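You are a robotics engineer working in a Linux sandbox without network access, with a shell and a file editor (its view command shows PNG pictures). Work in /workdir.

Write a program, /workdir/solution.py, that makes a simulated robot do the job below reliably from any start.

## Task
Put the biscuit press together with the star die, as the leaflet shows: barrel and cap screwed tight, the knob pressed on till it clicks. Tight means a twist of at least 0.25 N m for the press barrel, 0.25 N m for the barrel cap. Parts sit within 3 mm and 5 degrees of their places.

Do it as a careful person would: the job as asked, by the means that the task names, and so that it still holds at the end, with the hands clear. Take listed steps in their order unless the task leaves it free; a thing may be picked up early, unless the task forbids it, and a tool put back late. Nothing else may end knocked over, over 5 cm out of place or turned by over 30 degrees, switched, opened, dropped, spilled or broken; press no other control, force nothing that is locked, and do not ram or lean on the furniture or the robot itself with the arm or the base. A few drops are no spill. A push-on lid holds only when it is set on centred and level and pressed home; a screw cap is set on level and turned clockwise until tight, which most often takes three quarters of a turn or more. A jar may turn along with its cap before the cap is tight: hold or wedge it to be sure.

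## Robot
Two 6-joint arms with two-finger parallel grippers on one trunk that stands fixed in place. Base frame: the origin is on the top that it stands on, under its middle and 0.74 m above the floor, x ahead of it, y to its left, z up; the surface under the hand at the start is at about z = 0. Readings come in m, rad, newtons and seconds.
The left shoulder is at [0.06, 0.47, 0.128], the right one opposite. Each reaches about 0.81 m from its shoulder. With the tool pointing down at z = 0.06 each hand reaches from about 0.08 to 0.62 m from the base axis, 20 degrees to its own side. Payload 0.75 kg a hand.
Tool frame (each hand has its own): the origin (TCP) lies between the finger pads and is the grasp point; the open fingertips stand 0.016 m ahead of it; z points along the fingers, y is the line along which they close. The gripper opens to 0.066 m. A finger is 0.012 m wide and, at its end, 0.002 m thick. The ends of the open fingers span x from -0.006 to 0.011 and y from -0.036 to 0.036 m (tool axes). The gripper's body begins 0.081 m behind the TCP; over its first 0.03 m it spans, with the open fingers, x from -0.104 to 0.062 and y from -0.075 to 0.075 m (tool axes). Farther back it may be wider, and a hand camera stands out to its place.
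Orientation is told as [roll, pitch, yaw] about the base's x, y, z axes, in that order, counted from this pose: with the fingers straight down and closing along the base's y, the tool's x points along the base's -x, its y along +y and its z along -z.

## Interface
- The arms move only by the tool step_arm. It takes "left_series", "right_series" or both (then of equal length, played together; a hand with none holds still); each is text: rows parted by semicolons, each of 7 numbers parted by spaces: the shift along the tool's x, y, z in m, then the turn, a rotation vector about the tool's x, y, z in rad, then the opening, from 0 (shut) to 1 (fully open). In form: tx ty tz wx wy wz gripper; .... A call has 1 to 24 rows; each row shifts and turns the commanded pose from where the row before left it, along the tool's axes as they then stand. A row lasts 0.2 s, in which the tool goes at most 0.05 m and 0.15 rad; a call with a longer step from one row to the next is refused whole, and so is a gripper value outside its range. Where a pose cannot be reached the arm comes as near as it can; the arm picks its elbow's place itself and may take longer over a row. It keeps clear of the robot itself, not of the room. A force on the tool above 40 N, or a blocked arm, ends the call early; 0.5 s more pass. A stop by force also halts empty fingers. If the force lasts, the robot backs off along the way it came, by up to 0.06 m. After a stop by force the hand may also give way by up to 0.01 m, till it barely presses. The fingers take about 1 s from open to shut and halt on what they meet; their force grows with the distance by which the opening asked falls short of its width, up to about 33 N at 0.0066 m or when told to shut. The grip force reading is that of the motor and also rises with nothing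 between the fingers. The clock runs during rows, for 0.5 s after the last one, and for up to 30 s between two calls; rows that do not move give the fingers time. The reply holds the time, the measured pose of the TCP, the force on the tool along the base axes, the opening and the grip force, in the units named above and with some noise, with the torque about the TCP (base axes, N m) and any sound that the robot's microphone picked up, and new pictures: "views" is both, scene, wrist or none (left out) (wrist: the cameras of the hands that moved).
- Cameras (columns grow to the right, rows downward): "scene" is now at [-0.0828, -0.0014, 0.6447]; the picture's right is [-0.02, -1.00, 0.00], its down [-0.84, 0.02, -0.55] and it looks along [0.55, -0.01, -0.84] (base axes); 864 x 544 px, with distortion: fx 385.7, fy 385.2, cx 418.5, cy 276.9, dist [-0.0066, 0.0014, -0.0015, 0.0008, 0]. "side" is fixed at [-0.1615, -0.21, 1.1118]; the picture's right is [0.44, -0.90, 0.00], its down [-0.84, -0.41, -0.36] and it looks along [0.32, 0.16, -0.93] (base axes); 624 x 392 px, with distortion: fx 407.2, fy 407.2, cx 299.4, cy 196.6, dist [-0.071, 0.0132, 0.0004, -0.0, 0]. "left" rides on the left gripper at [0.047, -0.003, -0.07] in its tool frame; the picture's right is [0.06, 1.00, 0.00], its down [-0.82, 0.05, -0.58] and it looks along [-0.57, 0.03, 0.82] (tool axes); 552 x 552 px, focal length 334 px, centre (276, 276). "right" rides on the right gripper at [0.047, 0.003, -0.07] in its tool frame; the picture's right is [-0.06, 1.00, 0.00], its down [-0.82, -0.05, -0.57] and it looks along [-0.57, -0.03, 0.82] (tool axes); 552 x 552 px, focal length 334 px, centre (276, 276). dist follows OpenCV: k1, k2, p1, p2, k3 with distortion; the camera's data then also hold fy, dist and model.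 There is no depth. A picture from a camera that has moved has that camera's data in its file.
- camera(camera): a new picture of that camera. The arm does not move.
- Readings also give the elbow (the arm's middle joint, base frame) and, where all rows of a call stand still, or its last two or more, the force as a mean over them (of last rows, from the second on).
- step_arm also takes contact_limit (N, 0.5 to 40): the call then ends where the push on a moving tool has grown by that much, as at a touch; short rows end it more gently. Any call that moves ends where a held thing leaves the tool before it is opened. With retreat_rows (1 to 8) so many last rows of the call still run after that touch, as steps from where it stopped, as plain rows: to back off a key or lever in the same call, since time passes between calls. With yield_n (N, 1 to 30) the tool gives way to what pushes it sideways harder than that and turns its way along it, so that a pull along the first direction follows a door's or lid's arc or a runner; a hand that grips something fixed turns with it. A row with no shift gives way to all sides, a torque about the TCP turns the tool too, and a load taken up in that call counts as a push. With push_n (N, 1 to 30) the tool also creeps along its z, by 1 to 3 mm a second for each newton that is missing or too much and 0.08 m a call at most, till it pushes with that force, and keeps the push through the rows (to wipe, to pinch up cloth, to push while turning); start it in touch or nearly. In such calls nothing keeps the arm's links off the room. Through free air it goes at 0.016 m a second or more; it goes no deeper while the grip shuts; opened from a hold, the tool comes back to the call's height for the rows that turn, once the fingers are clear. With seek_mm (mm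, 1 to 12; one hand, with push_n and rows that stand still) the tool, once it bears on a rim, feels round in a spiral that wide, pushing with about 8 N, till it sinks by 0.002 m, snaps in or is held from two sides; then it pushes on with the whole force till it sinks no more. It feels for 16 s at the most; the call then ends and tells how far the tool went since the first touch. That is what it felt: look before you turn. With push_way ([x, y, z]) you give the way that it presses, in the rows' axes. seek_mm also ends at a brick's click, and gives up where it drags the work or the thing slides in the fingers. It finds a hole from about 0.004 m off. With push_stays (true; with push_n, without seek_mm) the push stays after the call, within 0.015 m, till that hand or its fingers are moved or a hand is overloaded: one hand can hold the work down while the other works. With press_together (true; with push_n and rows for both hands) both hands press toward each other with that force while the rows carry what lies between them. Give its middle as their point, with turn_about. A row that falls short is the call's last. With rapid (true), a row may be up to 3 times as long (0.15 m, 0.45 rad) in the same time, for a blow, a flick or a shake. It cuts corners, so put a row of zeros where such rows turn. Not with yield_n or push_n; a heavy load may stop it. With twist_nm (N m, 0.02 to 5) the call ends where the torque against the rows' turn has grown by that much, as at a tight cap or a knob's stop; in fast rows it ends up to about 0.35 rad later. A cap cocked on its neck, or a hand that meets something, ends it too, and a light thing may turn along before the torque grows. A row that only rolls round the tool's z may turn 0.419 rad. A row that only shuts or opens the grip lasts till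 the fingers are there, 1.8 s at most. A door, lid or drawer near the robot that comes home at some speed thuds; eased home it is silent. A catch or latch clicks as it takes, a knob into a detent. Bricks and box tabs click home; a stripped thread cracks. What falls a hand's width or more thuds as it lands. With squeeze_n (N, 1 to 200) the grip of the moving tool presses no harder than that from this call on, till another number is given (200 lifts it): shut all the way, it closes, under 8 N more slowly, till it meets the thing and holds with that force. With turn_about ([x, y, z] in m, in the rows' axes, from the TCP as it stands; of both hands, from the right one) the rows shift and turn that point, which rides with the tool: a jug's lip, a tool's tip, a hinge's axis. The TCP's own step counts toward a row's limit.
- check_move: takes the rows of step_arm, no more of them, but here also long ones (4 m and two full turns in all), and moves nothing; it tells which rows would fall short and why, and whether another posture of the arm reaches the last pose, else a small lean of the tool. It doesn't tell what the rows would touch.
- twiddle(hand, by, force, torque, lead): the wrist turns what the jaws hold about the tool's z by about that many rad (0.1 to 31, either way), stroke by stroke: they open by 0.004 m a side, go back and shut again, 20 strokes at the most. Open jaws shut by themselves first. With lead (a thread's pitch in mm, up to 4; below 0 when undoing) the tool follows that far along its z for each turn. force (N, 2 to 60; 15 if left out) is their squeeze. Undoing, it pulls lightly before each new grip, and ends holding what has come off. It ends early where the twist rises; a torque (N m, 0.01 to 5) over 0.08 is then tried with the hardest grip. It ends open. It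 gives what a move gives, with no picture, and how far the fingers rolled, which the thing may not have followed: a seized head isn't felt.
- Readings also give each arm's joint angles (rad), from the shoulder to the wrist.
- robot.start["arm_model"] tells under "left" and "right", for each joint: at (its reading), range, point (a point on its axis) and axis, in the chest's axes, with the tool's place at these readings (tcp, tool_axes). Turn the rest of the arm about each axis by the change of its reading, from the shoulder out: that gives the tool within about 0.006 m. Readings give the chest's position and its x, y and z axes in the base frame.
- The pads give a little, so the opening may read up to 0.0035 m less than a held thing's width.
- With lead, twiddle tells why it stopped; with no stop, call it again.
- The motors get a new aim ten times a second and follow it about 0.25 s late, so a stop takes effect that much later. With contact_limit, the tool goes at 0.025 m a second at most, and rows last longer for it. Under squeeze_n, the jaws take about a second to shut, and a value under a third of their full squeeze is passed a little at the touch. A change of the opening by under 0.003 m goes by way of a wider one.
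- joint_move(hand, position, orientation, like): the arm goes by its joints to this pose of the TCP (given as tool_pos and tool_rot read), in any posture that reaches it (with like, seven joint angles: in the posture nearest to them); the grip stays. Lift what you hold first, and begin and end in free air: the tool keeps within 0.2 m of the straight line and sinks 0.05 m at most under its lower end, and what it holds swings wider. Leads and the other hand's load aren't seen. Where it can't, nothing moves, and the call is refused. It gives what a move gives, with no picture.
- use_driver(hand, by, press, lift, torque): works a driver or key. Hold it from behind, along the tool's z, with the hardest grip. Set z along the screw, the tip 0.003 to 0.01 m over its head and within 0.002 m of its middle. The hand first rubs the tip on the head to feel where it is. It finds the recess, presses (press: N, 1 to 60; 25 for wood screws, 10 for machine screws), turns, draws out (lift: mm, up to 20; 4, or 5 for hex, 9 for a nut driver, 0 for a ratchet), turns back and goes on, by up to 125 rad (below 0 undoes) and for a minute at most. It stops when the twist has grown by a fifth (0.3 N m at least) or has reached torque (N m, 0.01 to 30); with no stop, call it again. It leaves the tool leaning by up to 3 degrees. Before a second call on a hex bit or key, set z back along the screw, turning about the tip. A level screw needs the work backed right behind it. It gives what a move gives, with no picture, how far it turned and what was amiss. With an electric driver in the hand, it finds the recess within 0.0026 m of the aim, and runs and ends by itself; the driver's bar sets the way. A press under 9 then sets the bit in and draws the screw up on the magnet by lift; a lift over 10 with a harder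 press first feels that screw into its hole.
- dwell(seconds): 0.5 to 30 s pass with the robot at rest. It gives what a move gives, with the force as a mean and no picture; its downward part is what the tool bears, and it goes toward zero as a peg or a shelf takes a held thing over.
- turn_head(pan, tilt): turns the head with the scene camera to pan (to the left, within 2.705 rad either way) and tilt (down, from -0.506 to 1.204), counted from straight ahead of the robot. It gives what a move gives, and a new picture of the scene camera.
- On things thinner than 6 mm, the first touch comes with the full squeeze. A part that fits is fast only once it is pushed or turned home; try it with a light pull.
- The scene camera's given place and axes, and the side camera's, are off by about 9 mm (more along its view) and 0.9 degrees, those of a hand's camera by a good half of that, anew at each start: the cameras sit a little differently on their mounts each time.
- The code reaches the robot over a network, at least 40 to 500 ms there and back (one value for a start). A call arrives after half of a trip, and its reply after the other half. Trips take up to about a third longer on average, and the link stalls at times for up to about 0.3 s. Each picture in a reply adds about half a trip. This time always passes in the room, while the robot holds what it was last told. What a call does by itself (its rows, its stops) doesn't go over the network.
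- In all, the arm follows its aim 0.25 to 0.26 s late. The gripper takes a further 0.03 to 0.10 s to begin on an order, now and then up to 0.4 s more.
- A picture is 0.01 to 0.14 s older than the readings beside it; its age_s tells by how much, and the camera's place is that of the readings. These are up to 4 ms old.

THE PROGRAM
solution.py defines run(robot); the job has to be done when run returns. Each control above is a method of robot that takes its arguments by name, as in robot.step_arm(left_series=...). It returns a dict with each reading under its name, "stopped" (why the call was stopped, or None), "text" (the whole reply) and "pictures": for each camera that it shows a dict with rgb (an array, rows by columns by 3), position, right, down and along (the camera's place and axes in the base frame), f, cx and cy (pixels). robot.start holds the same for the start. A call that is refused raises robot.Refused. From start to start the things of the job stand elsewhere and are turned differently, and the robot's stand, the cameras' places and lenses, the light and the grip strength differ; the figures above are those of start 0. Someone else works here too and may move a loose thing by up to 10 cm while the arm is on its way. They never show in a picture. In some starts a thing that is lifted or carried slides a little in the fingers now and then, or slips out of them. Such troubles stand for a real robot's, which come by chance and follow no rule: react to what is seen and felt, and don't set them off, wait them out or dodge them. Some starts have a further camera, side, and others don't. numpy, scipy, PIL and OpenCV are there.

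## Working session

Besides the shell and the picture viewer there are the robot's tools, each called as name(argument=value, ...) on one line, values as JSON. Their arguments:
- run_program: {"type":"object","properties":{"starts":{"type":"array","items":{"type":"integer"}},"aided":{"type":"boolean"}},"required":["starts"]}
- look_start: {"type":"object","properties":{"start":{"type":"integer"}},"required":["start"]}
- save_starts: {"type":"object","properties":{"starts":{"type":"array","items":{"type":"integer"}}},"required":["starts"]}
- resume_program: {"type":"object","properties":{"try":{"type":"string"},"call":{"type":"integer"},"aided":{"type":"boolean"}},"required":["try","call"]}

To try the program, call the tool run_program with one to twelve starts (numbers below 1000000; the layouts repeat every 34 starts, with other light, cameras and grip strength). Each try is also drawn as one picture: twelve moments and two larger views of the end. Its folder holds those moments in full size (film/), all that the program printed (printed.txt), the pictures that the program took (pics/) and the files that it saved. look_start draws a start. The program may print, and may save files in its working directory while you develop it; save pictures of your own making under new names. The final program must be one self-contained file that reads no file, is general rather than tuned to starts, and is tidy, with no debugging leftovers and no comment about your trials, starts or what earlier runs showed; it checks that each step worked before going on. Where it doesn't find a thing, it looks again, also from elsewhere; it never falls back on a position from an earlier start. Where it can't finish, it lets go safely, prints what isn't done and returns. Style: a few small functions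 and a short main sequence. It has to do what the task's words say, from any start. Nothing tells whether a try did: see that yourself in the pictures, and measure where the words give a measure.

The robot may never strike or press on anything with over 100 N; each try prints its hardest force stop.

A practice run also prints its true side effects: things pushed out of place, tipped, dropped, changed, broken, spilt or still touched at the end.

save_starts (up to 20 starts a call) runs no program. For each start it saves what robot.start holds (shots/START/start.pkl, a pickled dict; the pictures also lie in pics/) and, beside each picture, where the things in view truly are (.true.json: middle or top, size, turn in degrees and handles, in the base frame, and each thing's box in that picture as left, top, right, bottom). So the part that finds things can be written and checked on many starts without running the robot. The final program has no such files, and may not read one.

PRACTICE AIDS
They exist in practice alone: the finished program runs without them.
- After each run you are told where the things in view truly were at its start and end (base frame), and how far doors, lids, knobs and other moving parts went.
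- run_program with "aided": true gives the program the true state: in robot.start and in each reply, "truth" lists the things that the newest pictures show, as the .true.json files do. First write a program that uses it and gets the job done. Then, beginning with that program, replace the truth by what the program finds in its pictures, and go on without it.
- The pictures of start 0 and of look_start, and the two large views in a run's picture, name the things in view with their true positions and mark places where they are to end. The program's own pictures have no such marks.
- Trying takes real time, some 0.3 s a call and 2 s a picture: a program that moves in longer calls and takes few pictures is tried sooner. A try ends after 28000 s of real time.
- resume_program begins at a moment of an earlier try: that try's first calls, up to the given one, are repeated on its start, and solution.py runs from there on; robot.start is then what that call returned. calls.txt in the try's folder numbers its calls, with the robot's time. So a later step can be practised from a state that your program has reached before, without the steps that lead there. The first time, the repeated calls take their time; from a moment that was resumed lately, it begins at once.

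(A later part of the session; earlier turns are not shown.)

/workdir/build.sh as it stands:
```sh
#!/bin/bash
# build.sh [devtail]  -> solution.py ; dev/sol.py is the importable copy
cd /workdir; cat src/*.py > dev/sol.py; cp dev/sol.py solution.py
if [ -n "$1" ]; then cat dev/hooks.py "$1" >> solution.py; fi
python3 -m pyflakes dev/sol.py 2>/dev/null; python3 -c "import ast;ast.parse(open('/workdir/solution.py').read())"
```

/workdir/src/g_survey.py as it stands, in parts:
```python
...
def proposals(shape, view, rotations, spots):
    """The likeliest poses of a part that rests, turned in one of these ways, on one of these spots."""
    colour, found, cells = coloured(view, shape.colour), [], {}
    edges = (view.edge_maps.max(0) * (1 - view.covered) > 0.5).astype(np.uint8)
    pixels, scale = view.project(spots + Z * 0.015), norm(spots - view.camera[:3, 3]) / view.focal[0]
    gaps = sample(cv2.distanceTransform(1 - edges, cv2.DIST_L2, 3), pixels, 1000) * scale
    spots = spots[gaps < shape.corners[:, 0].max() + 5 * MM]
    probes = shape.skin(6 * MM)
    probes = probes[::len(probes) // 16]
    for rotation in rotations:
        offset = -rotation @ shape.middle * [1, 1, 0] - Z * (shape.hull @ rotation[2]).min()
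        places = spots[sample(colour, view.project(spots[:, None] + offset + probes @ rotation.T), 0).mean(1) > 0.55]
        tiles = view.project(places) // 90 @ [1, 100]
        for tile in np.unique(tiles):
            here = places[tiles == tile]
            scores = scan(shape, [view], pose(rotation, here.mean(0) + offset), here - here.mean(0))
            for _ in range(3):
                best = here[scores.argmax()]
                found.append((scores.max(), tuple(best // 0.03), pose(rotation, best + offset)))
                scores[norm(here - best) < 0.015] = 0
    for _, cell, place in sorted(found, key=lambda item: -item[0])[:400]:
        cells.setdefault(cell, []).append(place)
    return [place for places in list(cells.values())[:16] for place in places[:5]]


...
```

```bash
cd /workdir; python3 - <<'E'
s=open('src/g_survey.py').read()
s=s.replace("key=lambda item: -item[0])[:400]:","key=lambda item: -item[0]):").replace("list(cells.values())[:16] for place in places[:5]]","list(cells.values())[:50] for place in places[:4]]")
open('src/g_survey.py','w').write(s)
E
./build.sh; cd dev; (python3 t4.py 13 19 14 0 12 > o1 &  python3 t4.py 25 28 32 9 > o2; wait); cat o1 o2 | cut -c1-300
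```

```text
13 leaflet 0.79 [ 0.32 -0.25  0.82  0.   -0.    6.14] 3.2
   knob [0.03 0.12 0.75] 72 72 2.6 [(1, [0.49, 0.38, 0.37], [0.54, 0.46, 0.36, 0.32, 0.23]), (30, [0.8, 0.63, 0.54], [0.91, 0.92, 0.9, 0.55, 0.45])] 2
   sleeve [-0.32  0.17  0.22] 91 90 5.4 [(1, [0.43, 0.4, 0.38], [0.47, 0.53, 0.47, 0.33, 0.47]), (30, [0.71, 0.71, 0.45], [0.84, 0.84, 0.51, 0.51, 0.28])] 2
19 leaflet 0.79 [ 0.19  0.56  1.21 -0.   -0.   -7.53] 2.7
   ribbon die [-0.55 -0.42 -1.29] 1 0 0.5 [(1, [0.8, 0.47, 0.32], [0.5, 0.79, 0.59, 0.35]), (0, [], [0.5, 0.79, 0.59, 0.35])] 2
   cap [ 0.36  0.15 -0.31] 12 12 1.3 [(1, [0.72, 0.45, 0.37], [0.89, 0.43, 0.49, 0.4, 0.4])] 1
   plunger [-1.36 -1.05 -2.69] 97 96 16.6 [(1, [0.34, 0.32, 0.31], [0.45, 0.43, 0.35, 0.37, 0.39]), (30, [0.66, 0.54, 0.54], [0.77, 0.59, 0.56, 0.47, 0.46]), (1, [0.3, 0.29, 0.29], [0.26, 0.28, 0.3, 0.25, 0.28]), (30, [0.66, 0.51, 0.5], [0.77, 0.58, 0.59, 0.62, 0.54])] 4
14 leaflet 0.76 [-0.05  0.39  0.95  0.   -0.   -5.31] 3.0
   barrel [ 0.67 -0.37  0.41] 88 88 14.8 [(1, [0.27, 0.27, 0.26], [0.36, 0.36, 0.3, 0.26, 0.3]), (30, [0.65, 0.51, 0.48], [0.81, 0.7, 0.52, 0.53, 0.54])] 2
   sleeve [-0.05  0.07 -0.17] 91 90 6.7 [(1, [0.38, 0.36, 0.35], [0.48, 0.47, 0.46, 0.4, 0.3]), (30, [0.56, 0.56, 0.55], [0.64, 0.64, 0.78, 0.78, 0.6]), (1, [0.36, 0.35, 0.35], [0.39, 0.4, 0.37, 0.47, 0.36])] 3
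   ribbon die [-0.39  0.03 -0.6 ] 1 0 0.7 [(1, [0.77, 0.33, 0.28], [0.5, 0.78, 0.38, 0.4]), (0, [], [0.5, 0.78, 0.38, 0.4]), (1, [], [0.5, 0.78, 0.38, 0.4])] 3
12 leaflet 0.78 [-0.05 -0.92  0.95 -0.   -0.    5.28] 2.6
25 leaflet 0.73 [ 0.92 -0.9   0.75 -0.    0.    0.4 ] 3.0
   cap [ 0.13 -0.84 -0.04] 14 15 1.0 [(1, [0.7, 0.67, 0.51], [0.9, 0.89, 0.79, 0.48, 0.87])] 1
   barrel [ 0.41 -0.74 -0.09] 87 88 15.9 [(1, [0.31, 0.31, 0.31], [0.41, 0.37, 0.33, 0.37, 0.33]), (30, [0.75, 0.49, 0.48], [0.91, 0.73, 0.89, 0.58, 0.56])] 2
28 leaflet 0.8 [ 0.24  0.32  0.82  0.   -0.   -4.12] 2.8
   barrel [ 0.66 -0.74 -0.01] 78 77 14.0 [(1, [0.28, 0.28, 0.28], [0.31, 0.33, 0.31, 0.3, 0.35]), (30, [0.54, 0.44, 0.42], [0.86, 0.53, 0.55, 0.54, 0.49])] 2
32 leaflet 0.68 [-0.   -0.82  1.1  -0.   -0.    5.53] 3.1
   barrel [ 0.37 -0.34  0.23] 88 88 14.7 [(1, [0.3, 0.29, 0.28], [0.36, 0.34, 0.29, 0.3, 0.36]), (30, [0.61, 0.56, 0.47], [0.62, 0.86, 0.56, 0.56, 0.48])] 2
9 leaflet 0.73 [-0.19  0.82  0.94 -0.   -0.   -3.71] 2.6
   knob [ 0.27 -0.93 -1.3 ] 1 0 0.5 [(1, [0.86, 0.85, 0.39], [0.9, 0.91, 0.92, 0.92, 0.41])] 1
```

```bash
cd /workdir
cat dev/hooks_old.py; ls dev; for f in e9 e10; do echo "== $f"; cat dev/$f.py; done
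```

```text
# ======== development hooks
import pickle, os, sys
np.set_printoptions(precision=2, suppress=True, linewidth=200)
def true_cal(arm, s):
    c = pickle.load(open('/workdir/dev/cal.pkl', 'rb'))[s, arm.hand]
    B = shift(-SHOULDER[arm.hand]) @ shift(c['bias']) @ c['B'] @ shift(SHOULDER[arm.hand]); M = inverse(MOUNT[arm.hand]) @ c['M']
    arm.errors = np.r_[c['off'], B[:3, 3], turn_vector(B[:3, :3]), M[:3, 3], turn_vector(M[:3, :3])]
_n = [0]
def overlay(view, items, name):
    im = np.ascontiguousarray(np.clip(view.rgb, 0, 255).astype(np.uint8)[..., ::-1])
    for shape, T in items:
        for u in view.outline(shape, T, 5)[1]: cv2.circle(im, tuple(np.round(np.clip(u,-999,1999) * 16).astype(int)), 12, (255, 255, 0), -1, cv2.LINE_AA, 4)
    _n[0] += 1; cv2.imwrite('o%02d_%s.png' % (_n[0], name), im)
def truth(robot, *names):
    T = {t['name']: t for t in robot.camera(camera='scene')['truth']}
    for n in names: print('   TRUTH', n, T[n]['centre'], 'yaw', T[n]['yaw'], 'tilt', T[n]['tilt'], T[n]['foot_top_z']) if n in T else print('   TRUTH', n, 'hidden')
    return T
def show(T): return '%s tilt %s' % (T[:3, 3] * 1e3, T[:2, 2] / DEG)
def jump(arm, T):
    R = tool_pose(arm.hand, arm.solve(T, np.zeros(6)))
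    q = arm.solve(T, np.zeros(6)); like = np.insert(q * JOINT_SIGNS[arm.hand], 2, 0)
    arm.call('joint_move', hand=arm.hand, position=list(R[:3, 3]), orientation=list(Rotation.from_matrix(R[:3, :3] @ DOWN).as_euler('xyz')), like=list(like))
def az(arm, p): return np.arctan2(*(np.array(p[:2]) - SHOULDER[arm.hand][:2])[::-1])
def state(arm, tag):
    print(tag, show(arm.tool), 'w %.1f' % (arm.reading('width') * 1e3), 'gf', arm.reading('gripper_force'), 'F', arm.reading('wrist_force'), 'M', arm.reading('wrist_torque'), '|', arm.readings['stopped'], [l for l in arm.readings['text'].split('\n') if not l.startswith(('left_', 'right_', 'chest', 'head', 't:')) and 'allow a turn' not in l])
def xloc(arm, name, guess, doubt=(.003, .003, 0, 0, 0, 0), pivot=None, others=()):
    v = arm.look()
    v.screens = [(SHAPES[s], T) for s, T in others]
    T, share = locate(SHAPES[name], [v], guess, doubt, pivot); overlay(v, [(SHAPES[name], T)], name)
    print('  fit', name, show(T), 'share %.2f' % share); return T
def xpick(arm, name, p, height, yaw=0, tilt=0, up=0.09, dx=0, **kw):
    R = tool_rotation(az(arm, p) + yaw, tilt); top = p[2] + SHAPES[name].height
    T = pose(R, [p[0], p[1], max(top + 0.045, p[2] + height + .03)])
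    jump(arm, shift([0, 0, up]) @ T); arm.line(T)
    P = xloc(arm, name, shift(p)); G = pose(R, P[:3, 3] + Z * height) @ shift(-X * dx)
    arm.hover(shift(Z * (top + .025 - G[2, 3])) @ G); ok = arm.creep(G); state(arm, 'at grasp %.1f' % (ok * 1e3))
    arm.grip(0, **kw); state(arm, 'shut'); H = inverse(arm.tool) @ P
    arm.line(shift(Z * 0.06) @ arm.tool, 0.5); state(arm, 'lifted')
    H2 = inverse(arm.tool) @ xloc(arm, name, arm.tool @ H, HELD, arm.tool); print('  in hand', show(H), '->', show(H2))
    return H2
def tool_for(R, H, P):
    Q = R @ H[:3, :3]; R2 = turn(np.cross(Q[:, 2], P[:3, 2])) @ R
    return pose(R2, P[:3, 3] - R2 @ H[:3, 3])
HELD = [.0015, .0006, .0015, .01, .03, 0]
TRACE = []
def tru(robot, *names):
    t = {t['name']: t for t in robot.camera(camera='scene')['truth']}
    print('      TRUE', *['%s %s y%d t%d |' % (n, (np.array(t[n]['centre']) * 1e3).round(), t[n]['yaw'], t[n]['tilt']) if n in t else n + ' hidden' for n in names]); return t
def xtighten(robot, arm, helper, ringH, names):
    site = (arm.tool @ ringH)[:3, 3] * [1, 1, 0]; R = tool_rotation(az(arm, site))
    arm.line(shift(Z * .085) @ arm.tool); q = arm.joints; q[5] = -2.7; arm.follow([arm.joints + (q - arm.joints) * k / 4 for k in (1, 2, 3, 4)])
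    arm.line(tool_for(arm.tool[:3, :3], ringH, shift(site + Z * .075)), .3); state(arm, 'meeting')
    G = pose(tool_rotation(az(helper, site), 80 * DEG), (arm.tool @ ringH)[:3, 3] + Z * .009) @ shift(Z * -.008)
    q1 = helper.solve(G @ shift(-Z * .09), np.zeros(6)); q0 = helper.solve(shift(Z * .12) @ G @ shift(-Z * .09), np.zeros(6)); print(q0, q1, helper.joints)
    a = helper.joints; helper.follow([a + (q0 - a) * k / 10 for k in range(1, 11)]); print(helper.joints); helper.line(G @ shift(-Z * .09)); helper.line(G @ shift(-Z * .06))
    G[:3, 3] = (arm.tool @ ringH)[:3, 3] + Z * .009 - G[:3, 2] * .008
    print('left', helper.creep(G, Z * .008, G[:3, 2], 3 * MM), show(inverse(G) @ helper.tool)); helper.look()
    for stroke in range(4):
        helper.grip(0); state(helper, 'helper shut'); tru(robot, *names); stop = None
        while arm.joints[5] < 2.4 and not stop:
            stop = arm.play([[0, 0, 0, 0, 0, .06]] * 8, twist_nm=.4); print('   j5 %.2f' % arm.joints[5], arm.reading('wrist_torque'), arm.reading('wrist_force'), helper.reading('wrist_torque'), helper.reading('wrist_force'), arm.tool[:3, 3] * 1e3, helper.tool[:3, 3] * 1e3, stop or '')
        tru(robot, *names); helper.look()
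        if stop: state(arm, 'stopped'); break
        helper.grip(1); q = arm.joints; q[5] = -2.7; arm.follow([arm.joints + (q - arm.joints) * k / 4 for k in (1, 2, 3, 4)]); print('back', show(inverse(helper.tool) @ arm.tool @ ringH))
def xinsert(robot, arm, name, H, tname, target, others, entry, final, names, tilt=0, yaw=0, look=(-.02, 0, .035), tol=.0017, doubt=(.003, .003, 0, 0, 0, 0)):
    R = tool_rotation(az(arm, target[:3, 3]), tilt) @ turn(Z * yaw); at = lambda z: tool_for(R, H, shift(target[:3, 3] * [1, 1, 0] + Z * z))
    for attempt in range(4):
        T = shift(Z * look[2]) @ at(entry) @ shift([look[0], look[1], 0]); arm.line(shift(Z * max(0, T[2, 3] - arm.tool[2, 3])) @ arm.tool); arm.line(T)
        H = inverse(arm.tool) @ xloc(arm, name, arm.tool @ H, HELD, arm.tool); print('  H', show(H))
        target = xloc(arm, tname, target, doubt, others=[(name, arm.tool @ H)] + [(n, shift(Z * z) @ target) for n, z in others])
        arm.hover(at(entry + .015)); TRACE.clear()
        left = arm.creep(at(max(final - .001, entry - .004)), H[:3, 3]); print(np.array(TRACE).T[[0, 1, 2, 5]]); tru(robot, *names)
        if left > tol:
            arm.play([np.zeros(6)] * 3, push_n=8, seek_mm=4); state(arm, 'seek'); tru(robot, *names); left = (arm.tool @ H)[2, 3] - max(final - .001, entry - .004)
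        if left < tol:
            TRACE.clear(); left = arm.creep(at(final - .001), H[:3, 3], least=.002); print('final left', left); print(np.array(TRACE).T[[0, 1, 2, 5]] if TRACE else ''); tru(robot, *names); return H
    raise Trouble(name)
def release(robot, arm, names, width=1, up=.08):
    arm.grip(width); state(arm, 'open'); tru(robot, *names); arm.line(shift(Z * up) @ arm.tool, .5); tru(robot, *names)
def two(robot):
    readings = dict(robot.start); L = Arm(robot, 'left', readings); true_cal(L, 0); R = Arm(robot, 'right', readings); true_cal(R, 0); L.call('dwell', seconds=.5); return L, R
def xdown(robot, arm, H, R, p, z, names, hover=None, **kw):
    at = lambda z: tool_for(R, H, shift([p[0], p[1], z]))
    if hover: arm.hover(at(hover))
    TRACE.clear(); left = arm.creep(at(z), H[:3, 3], **kw); print('down to', z, 'left %.1f' % (left * 1e3)); print(np.array(TRACE).T[[0, 1, 2, 5]] if TRACE else ''); tru(robot, *names); return left
import copy
def xvantage(arm, name, H, base, target, others, count=2):
    view = arm.look(); res = []
    for dx in np.arange(-.03, .121, .03):
        for dy in np.arange(-.06, .061, .03):
            off = (base[:3, 0] * dx + base[:3, 1] * dy); off = unit(off * [1, 1, 0]) * np.hypot(dx, dy); T = shift(off) @ base
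            if not in_range(arm.solve(T)) or norm(arm.true_pose(arm.solve(T))[:3, 3] - T[:3, 3]) > 1e-4: continue
            view.camera = T @ arm.mount; view.screens = [(SHAPES[name], T @ H)] + [(SHAPES[n], P) for n, P in others]
            pts, px, _ = view.outline(SHAPES[target[0]], target[1], 4); ok = view.shows(px) & (pts[:, 2] > SHAPES[target[0]].height - .02)
            res.append((ok.sum() * (1 - 3 * np.hypot(dx, dy)), dx, dy, T))
    res.sort(key=lambda r: -r[0]); out = [res[0]]; out.append(next(r for r in res if np.hypot(r[1] - res[0][1], r[2] - res[0][2]) > .055)); print('vantage', [(round(r[0]), round(r[1], 2), round(r[2], 2)) for r in out])
    views = []
    for r in out:
        arm.line(r[3]); v = arm.look(); Hn, sh = locate(SHAPES[name], [v], arm.tool @ H, HELD, arm.tool); Hn = inverse(arm.tool) @ Hn; print('  H', show(Hn), sh)
        v.screens = [(SHAPES[name], arm.tool @ Hn)] + [(SHAPES[n], P) for n, P in others]; views.append(v); v.held = arm.tool @ Hn
    return Hn, views
def xfit(views, name, P, doubt):
    P, sh = locate(SHAPES[name], views, P, doubt); print('  ', name, show(P), 'top', apply(P, Z * SHAPES[name].height) * 1e3, '%.2f' % sh)
    for v in views: overlay(v, [(SHAPES[name], P), (v.screens[0][0], v.held)], name)
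    return P
def ease(arm):
    for _ in range(3):
        F = arm.reading('wrist_force')
        if norm(F) < 4: break
        arm.play([np.r_[arm.tool[:3, :3].T @ F * .0004, 0, 0, 0]]); print('   ease', F, '->', arm.reading('wrist_force'))
def rollto(arm, a):
    q = arm.joints; q0 = q.copy(); q[5] = a; arm.follow([q0 + (q - q0) * k / 4 for k in (1, 2, 3, 4)])
_call = Arm.call
def _loud(self, control, **a):
    r = _call(self, control, **a); odd = [l for l in self.readings['text'].split('\n') if not l.startswith(('left_', 'right_', 'chest', 'head', 't:', 'stops so far')) and 'allow a turn' not in l]
    if odd: print('  ** %s t=%.0f' % (control, self.readings['t']), odd, [(k, v) for k, v in self.readings.items() if 'sound' in k or 'hear' in k])
    return r
Arm.call = _loud
H.pkl
Hcap.pkl
__pycache__
ba.py
boardfit.py
cal.pkl
cal0.py
d1.py
e1.py
e10.py
e11.py
e12.py
e13.py
e14.py
e15.py
e2.py
e3.py
e4.py
e5.py
e6.py
e7.py
e7b.py
e8.py
e9.py
fit0.pkl
fit12.pkl
fit9.pkl
geo.py
grip.py
hooks.py
hooks_old.py
kin.py
o1
o2
off.py
p5.py
p7.py
p8.py
plot.py
prof.py
sol.py
t1.py
t2.py
t3.py
t4.py
t5.py
== e9
def run(robot):
    readings = dict(robot.start); arm = Arm(robot, 'left', readings); true_cal(arm, 0); other = Arm(robot, 'right', readings); true_cal(other, 0)
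    jump(other, pose(tool_rotation(0), [.3, -.47, .25]))
    H = xpick(arm, 'barrel', [.408, .281, 0], 0.096, dx=.001); names = ['press barrel', 'die ring']
    H = xinsert(robot, arm, 'barrel', H, 'ring', shift([.178, -.004, 0]), [('die', .004)], .018, .015, names)
    pickle.dump(H, open('/workdir/dev/H.pkl', 'wb'))
    arm.play([[0, 0, 0, 0, 0, .1]] * 8); tru(robot, *names)
    xtighten(robot, arm, other, H @ shift(-Z * .015), names)
== e10
def run(robot):
    readings = dict(robot.start); arm = Arm(robot, 'left', readings); true_cal(arm, 0); helper = Arm(robot, 'right', readings); true_cal(helper, 0)
    arm.opening = helper.opening = 0; arm.call('dwell', seconds=.5); names = ['press barrel', 'die ring']
    H = pickle.load(open('/workdir/dev/H.pkl', 'rb'))
    def pr(stop=''): print('   j5 %.2f' % arm.joints[5], arm.reading('wrist_torque'), helper.reading('wrist_torque'), 'w %.1f %.1f' % (arm.reading('width') * 1e3, helper.reading('width') * 1e3), stop or '')
    pr()
    stop = arm.play([[0, 0, 0, 0, 0, .06]] * 24, twist_nm=.2); pr(stop)
    for k in range(10):
        if arm.reading('wrist_torque')[2] > .42: break
        arm.play([[0, 0, 0, 0, 0, .03]]); pr()
    arm.call('dwell', seconds=.5); pr(); tru(robot, *names)
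    arm.play([[0, 0, 0, 0, 0, -.06]]); pr()
    helper.grip(1); pr(); helper.line(helper.tool @ shift(-Z * .07), .5); helper.line(shift([0, -.1, .08]) @ helper.tool); tru(robot, *names)
    q = arm.joints; q[5] = 0; arm.follow([q])
    H = inverse(arm.tool) @ xloc(arm, 'barrel', arm.tool @ H, [.002, .001, .003, .02, .04, 0], arm.tool); print(show(H))
    T = tool_for(tool_rotation(az(arm, [.178, -.004])), H, shift([.178, -.004, .0085]))
    arm.hover(shift(Z * .025) @ T); print(arm.creep(shift(-Z * .004) @ T, H[:3, 3])); print(np.array(TRACE).T[[0, 1, 2, 5]]); state(arm, 'down'); tru(robot, *names)
    arm.line(shift(Z * .001) @ arm.tool); state(arm, 'relaxed')
    arm.grip(1); state(arm, 'open'); tru(robot, *names); arm.line(shift(Z * .08) @ arm.tool, .5); tru(robot, *names); arm.look()
```

```bash
cd /workdir; for f in e12 e13 e14 e15; do echo "== $f"; cat dev/$f.py; done; grep -v "^ *\[" runs/020_start0/printed.txt | cut -c1-200 | head -30; grep -E "j5|shut" runs/027_start0/printed.txt | cut -c1-160 | tail -32
```

```text
== e12
def run(robot):
    L, R = two(robot); names = ['finger grip', 'plunger', 'press barrel']
    jump(L, pose(tool_rotation(0), [.3, .47, .25]))
    p = np.array([.288, -.16, .016]); arm = R; Rt = tool_rotation(90 * DEG)
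    T = pose(Rt, p + [0, -.02, .06]); jump(arm, shift(Z * .09) @ T); arm.line(T)
    P = xloc(arm, 'grip', pose(turn(Z * 90 * DEG), p), (.003, .003, 0, 0, 0, .05)); G = pose(Rt, P[:3, 3] + Z * .013) @ shift(-X * .002)
    arm.hover(shift(Z * .03) @ G); arm.creep(G); state(arm, 'at'); arm.grip(0); state(arm, 'shut'); H = inverse(arm.tool) @ P
    arm.line(shift(Z * .06) @ arm.tool, .5); H = inverse(arm.tool) @ xloc(arm, 'grip', arm.tool @ H, HELD, arm.tool); print(show(H)); tru(robot, *names)
    arm.line(shift(Z * .13) @ arm.tool); site = np.array([.18, .001, 0])
    arm.line(tool_for(Rt, H, shift(site + [0, -.06, .185])))
    H = inverse(arm.tool) @ xloc(arm, 'grip', arm.tool @ H, HELD, arm.tool); print(show(H))
    B = xloc(arm, 'barrel', shift(site + Z * .0085), others=[('grip', arm.tool @ H), ('ring', shift(site)), ('plunger', shift(site + Z * .0085))])
    arm.line(tool_for(Rt, H, shift(B[:3, 3] * [1, 1, 0] + Z * .19)))
    left = xdown(robot, arm, H, Rt, B[:3, 3], .102, names, hover=.135)
    if left > .004: arm.play([np.zeros(6)] * 3, push_n=6, seek_mm=4); state(arm, 'seek'); tru(robot, *names); left = xdown(robot, arm, H, Rt, B[:3, 3], .102, names)
    release(robot, arm, names, up=.1); arm.line(shift(-Y * .05) @ arm.tool); arm.look()
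    jump(R, pose(tool_rotation(0), [.3, -.47, .25]))
    arm = L; names = ['barrel cap'] + names
    H = xpick(arm, 'cap', [.189, .296, .008], 0.0185, dx=.002); tru(robot, *names)
    arm.line(shift(Z * .14) @ arm.tool); Rt = tool_rotation(az(arm, site))
    arm.line(tool_for(Rt, H, shift(site + [-.015, .07, .19])))
    H = inverse(arm.tool) @ xloc(arm, 'cap', arm.tool @ H, HELD, arm.tool); print(show(H)); pickle.dump(H, open('/workdir/dev/Hcap.pkl', 'wb'))
    oth = [('cap', arm.tool @ H), ('ring', shift(site)), ('plunger', shift(site + Z * .0085)), ('barrel', shift(site + Z * .0085)), ('grip', shift(site + Z * .1035))]
    B = xloc(arm, 'barrel', shift(site + Z * .0085), others=oth); P = xloc(arm, 'plunger', shift(site + Z * .0085), others=oth)
    arm.line(tool_for(Rt, H, shift(P[:3, 3] * [1, 1, 0] + Z * .19)))
    left = xdown(robot, arm, H, Rt, P[:3, 3], .14, names, hover=.175)
    left = xdown(robot, arm, H, Rt, B[:3, 3], .108, names)
    state(arm, 'cap down')
== e13
def run(robot):
    arm, helper = two(robot); arm.opening = 0; names = ['barrel cap', 'finger grip', 'plunger', 'press barrel']
    H = pickle.load(open('/workdir/dev/Hcap.pkl', 'rb')); site = np.array([.18, -.001, 0])
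    def pr(stop=''): print('   j5 %.2f' % arm.joints[5], arm.reading('wrist_torque'), arm.reading('wrist_force')[2], helper.reading('wrist_torque'), 'w %.1f %.1f' % (arm.reading('width') * 1e3, helper.reading('width') * 1e3), (arm.tool @ H)[:3, 3] * 1e3, (stop or '')[:40])
    arm.line(shift(Z * .075) @ arm.tool, .3); q = arm.joints; q[5] = -2.7; arm.follow([arm.joints + (q - arm.joints) * k / 4 for k in (1, 2, 3, 4)]); tru(robot, *names)
    G = pose(tool_rotation(az(helper, site), 82 * DEG), site + Z * .072) @ shift(Z * -.004)
    jump(helper, shift(Z * .12) @ G @ shift(-Z * .09)); helper.line(shift(Z * .015) @ G @ shift(-Z * .09)); helper.line(G @ shift(-Z * .06), .3)
    print('left', helper.creep(G, Z * .004, G[:3, 2], 3 * MM), show(inverse(G) @ helper.tool)); helper.grip(0); state(helper, 'helper'); helper.look()
    tru(robot, *names); Rt = arm.tool[:3, :3]; B = shift(site + Z * .0085)
    H, views = xvantage(arm, 'cap', H, tool_for(Rt, H, shift(site + Z * .195)), ('plunger', B), [('barrel', B), ('plunger', B), ('grip', shift(site + Z * .1035))])
    P = xfit(views, 'plunger', B, [.0015, .0015, .0005, .012, .012, 0]); B = xfit(views, 'barrel', B, [.002, .002, .0005, 0, 0, 0]); top = apply(P, Z * .155)
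    arm.line(tool_for(Rt, H, shift(top + Z * .03)))
    left = xdown(robot, arm, H, Rt, top, .147, names, hover=.178); pr()
    if left > .002: return
    left = xdown(robot, arm, H, Rt, B[:3, 3], .114, names); pr(); left += .006
    if left > .009: arm.play([np.zeros(6)] * 3, push_n=6, seek_mm=4); state(arm, 'seek'); tru(robot, *names); pr()
    for k in range(5):
        stop = arm.play([[0, 0, 0, 0, 0, .06]] * 17, twist_nm=.2); pr(stop); tru(robot, *names)
        if stop: break
    helper.look()
== e14
def run(robot):
    arm, helper = two(robot); arm.opening = helper.opening = 0; names = ['barrel cap', 'finger grip', 'press barrel']
    def pr(stop=''): print('   j5 %.2f' % arm.joints[5], arm.reading('wrist_torque'), arm.reading('wrist_force'), helper.reading('wrist_torque'), 'w %.1f %.1f' % (arm.reading('width') * 1e3, helper.reading('width') * 1e3), arm.tool[:3, 3] * 1e3, (stop or '')[:30])
    P = shift([.181, .001, .115])
    for k in range(4):
        ease(arm); arm.grip(1); pr(); arm.line(shift(Z * .04) @ arm.tool, .5); rollto(arm, -2.7); tru(robot, *names)
        R = tool_for(arm.tool[:3, :3], pose(DOWN), np.eye(4))[:3, :3]; arm.line(pose(R, P[:3, 3] + Z * .05))
        P = xloc(arm, 'cap', P, [.002, .002, .002, .01, .01, 0]); G = pose(R, P[:3, 3] + Z * .018) @ shift(-X * .002)
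        arm.hover(shift(Z * .025) @ G); arm.creep(G); arm.grip(0); ease(arm); pr(); tru(robot, *names)
        for j in range(4):
            stop = arm.play([[0, 0, .003 * .06 / 6.28, 0, 0, .06]] * 22, twist_nm=.2); pr(stop)
            if stop: break
        tru(robot, *names)
        if stop:
            for k in range(12):
                if arm.reading('wrist_torque')[2] > .42: break
                arm.play([[0, 0, 0, 0, 0, .03]]); pr()
            break
    tru(robot, *names); arm.grip(1); pr(); arm.line(shift(Z * .08) @ arm.tool, .5); tru(robot, *names); helper.look()
== e15
def run(robot):
    L, R = two(robot); site = np.array([.18, 0, 0]); B = shift(site + Z * .0085)
    for arm, name, p, h, final in ((L, 'knob', [.096, .035, 0], .021, .1515),):
        names = ['stop sleeve', 'plunger knob', 'plunger', 'press barrel']
        H = xpick(arm, name, p, h, dx=.002, yaw=.35, tilt=40 * DEG); arm.line(shift(Z * .14) @ arm.tool); Rt = tool_rotation(az(arm, site), 40 * DEG)
        others = [('cap', shift(site + Z * .1095)), ('plunger', B)] + [('sleeve', shift(site + Z * .1255))] * (name == 'knob')
        H, views = xvantage(arm, name, H, tool_for(Rt, H, shift(site + Z * .195)), ('plunger', B), others)
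        P = xfit(views, 'plunger', B, [.002, .002, .0005, .003, .003, 0]); top = apply(P, Z * .155); arm.line(tool_for(Rt, H, shift(top + Z * .03)))
        left = xdown(robot, arm, H, Rt, top, .157, names, hover=.178)
        if left > .004: arm.play([np.zeros(6)] * 3, push_n=4, seek_mm=3); state(arm, 'seek'); tru(robot, *names)
        left = xdown(robot, arm, H, Rt, top, final - .001, names); state(arm, 'down')
        if name == 'knob':
            for f in (8, 14, 20, 26):
                arm.play([np.zeros(6)] * 10, push_n=f, push_way=list(arm.tool[:3, :3].T @ -Z)); state(arm, 'push %d' % f); tru(robot, *names)
            tru(robot, *names); arm.line(shift(Z * .006) @ arm.tool); state(arm, 'eased')
        release(robot, arm, names, up=.06); arm.look(); arm.line(shift([0, .25 if arm is L else -.25, .02]) @ arm.tool)
   j5 -1.26 [-0.32  0.    0.08] [-0.11 -0.07 -0.01] w 51.1 53.8 
   j5 -0.41 [ 0.13  0.13 -0.18] [ 0.37 -0.13  0.16] w 51.1 54.0 stopped in row 15 (left hand): the torque grew by the amount asked; the commanded pose is now the measured one
   j5 -0.41 [-0.02  0.12  0.25] [ 0.25 -0.17 -0.14] w 51.1 54.0 
   j5 -0.39 [0.14 0.15 0.34] [ 0.23 -0.18 -0.29] w 51.1 54.0 
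   j5 -0.36 [0.12 0.14 0.47] [ 0.14 -0.21 -0.38] w 51.1 54.0 
   j5 -0.36 [0.06 0.1  0.41] [ 0.11 -0.17 -0.35] w 51.1 54.0 
      TRUE press barrel [176.  -8. 145.] y59 t1 | die ring [176.  -9.  90.] y139 t1 |
   j5 -0.36 [ 0.07  0.07 -0.38] [0.29 0.03 0.25] w 51.1 54.0 
   j5 -0.38 [ 0.13  0.11 -0.06] [-0.33  0.05  0.05] w 51.1 66.0 
      TRUE press barrel [175.  -8. 144.] y60 t1 | die ring [176.  -8.  89.] y140 t1 |
  fit barrel [174.91  -7.82  89.1 ] tilt [-0.25  0.36] share 0.91
0.004539852894768132
down [178.81  -4.99 102.55] tilt [ 0.24 -0.56] w 51.3 gf 31.0 F [ 2.9 -7.8 16.7] M [ 0.29  0.04 -0.02] | None []
      TRUE press barrel [179.  -4.  64.] y39 t0 | die ring [179.  -4.   9.] y119 t0 |
relaxed [178.81  -4.99 102.55] tilt [ 0.3  -0.59] w 51.3 gf 31.1 F [ 3.7 -7.3 16. ] M [ 0.31  0.05 -0.02] | None []
open [178.16  -2.72  97.38] tilt [ 0.17 -0.1 ] w 66.1 gf 0.0 F [ 1.  -2.3  4.5] M [0.24 0.08 0.01] | None []
      TRUE press barrel [179.  -4.  64.] y39 t0 | die ring [179.  -4.   9.] y119 t0 |
      TRUE press barrel [179.  -4.  64.] y39 t0 | die ring [179.  -4.   9.] y119 t0 |
   j5 2.40 [0.29 0.03 0.01] [ 0.6 -0.6  0.7] [ 0.14  0.   -0.03] w 66.0 45.0 [180.1    1.97 132.6 ] 
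   j5 -2.69 [-0.5  -0.21 -0.02] [-2.2 10.1 -5.9] [0.09 0.07 0.01] w 54.0 44.8 [180.55   4.6  132.26] 
   j5 -1.38 [-0.42 -0.1   0.07] [ 0.4 -2.  -1.5] [ 0.16  0.16 -0.05] w 53.6 44.8 [180.91   1.98 133.02] 
   j5 -0.06 [-0.33 -0.15  0.08] [-0.6 -3.3 -1.4] [ 0.    0.12 -0.03] w 53.6 44.8 [179.01   1.07 132.9 ] 
   j5 1.26 [-0.5  -0.53  0.1 ] [-1.1 -2.8 -1.5] [ 0.23  0.55 -0.05] w 53.9 44.8 [179.21   1.17 132.7 ] 
   j5 2.58 [-0.52 -0.14  0.06] [-0.7 -0.5 -2.5] [ 0.06  0.19 -0.07] w 54.0 44.8 [178.62   1.18 131.6 ] 
   j5 2.59 [-0.22 -0.12  0.06] [ 0.  -1.1  0.8] [ 0.21  0.02 -0.03] w 66.0 44.8 [179.74   2.8  131.51] 
   j5 -2.69 [-0.12 -0.21 -0.02] [-1.2  1.9  2.2] [-0.02  0.02  0.04] w 54.5 44.8 [180.3    1.41 130.7 ] 
   j5 -1.38 [-0.07 -0.13  0.08] [ 1.1 -3.8  2.2] [ 0.16 -0.02 -0.09] w 54.5 44.6 [180.08   0.01 130.46] 
   j5 -0.06 [-0.52  0.03  0.15] [-1.3  3.1 -1.5] [-0.11 -0.07 -0.03] w 54.5 44.6 [178.16  -1.48 130.11] 
   j5 1.26 [-0.34 -0.1   0.12] [-0.7 -3.3  3. ] [ 0.05  0.04 -0.02] w 54.5 44.6 [177.28  -0.56 129.68] 
   j5 2.59 [ 0.06 -0.02  0.05] [-0.1 -2.8  5. ] [ 0.05  0.1  -0.1 ] w 54.5 44.6 [178.61   1.05 129.14] 
   j5 2.59 [-0.27 -0.03 -0.01] [-2.7  6.9 -1.5] [ 0.04  0.02 -0.02] w 65.7 44.6 [179.13   2.03 129.2 ] 
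   j5 -2.70 [-0.45 -0.19 -0.04] [-3.3 12.5 -6.3] [-0.1   0.15  0.05] w 54.0 44.6 [180.53   0.01 128.81] 
   j5 -1.39 [-0.54 -0.19  0.1 ] [-2.3  6.5 -5.6] [ 0.06  0.1  -0.05] w 54.0 44.6 [181.31  -1.6  129.  ] 
   j5 -0.07 [-0.17 -0.02  0.02] [-1.3 -0.8 -1.9] [ 0.03  0.   -0.04] w 54.0 44.6 [179.4   -3.   129.25] 
   j5 0.56 [ 0.05  0.11 -0.33] [ 1.4 -6.7  1.4] [0.35 0.06 0.24] w 54.0 44.6 [179.    -3.   128.74] stopped in row 12 (left hand):
   j5 0.56 [0.22 0.12 0.11] [ 1.8 -7.3  2.4] [-0.02  0.04 -0.13] w 54.0 44.6 [178.9   -2.89 128.25] 
   j5 0.57 [0.01 0.03 0.4 ] [ 1.2 -3.7  0.3] [-0.32  0.04 -0.3 ] w 54.0 44.6 [178.9   -2.89 128.15] 
   j5 0.60 [-0.06 -0.04  0.49] [-0.4 -2.2 -0.1] [-0.23  0.07 -0.37] w 54.0 44.6 [179.    -2.89 128.15] 
   j5 0.63 [-0.02  0.01  0.03] [ 0.7 -2.5 -0.4] [-0.17  0.07 -0.04] w 66.2 44.5 [179.    -2.89 128.25] 
```

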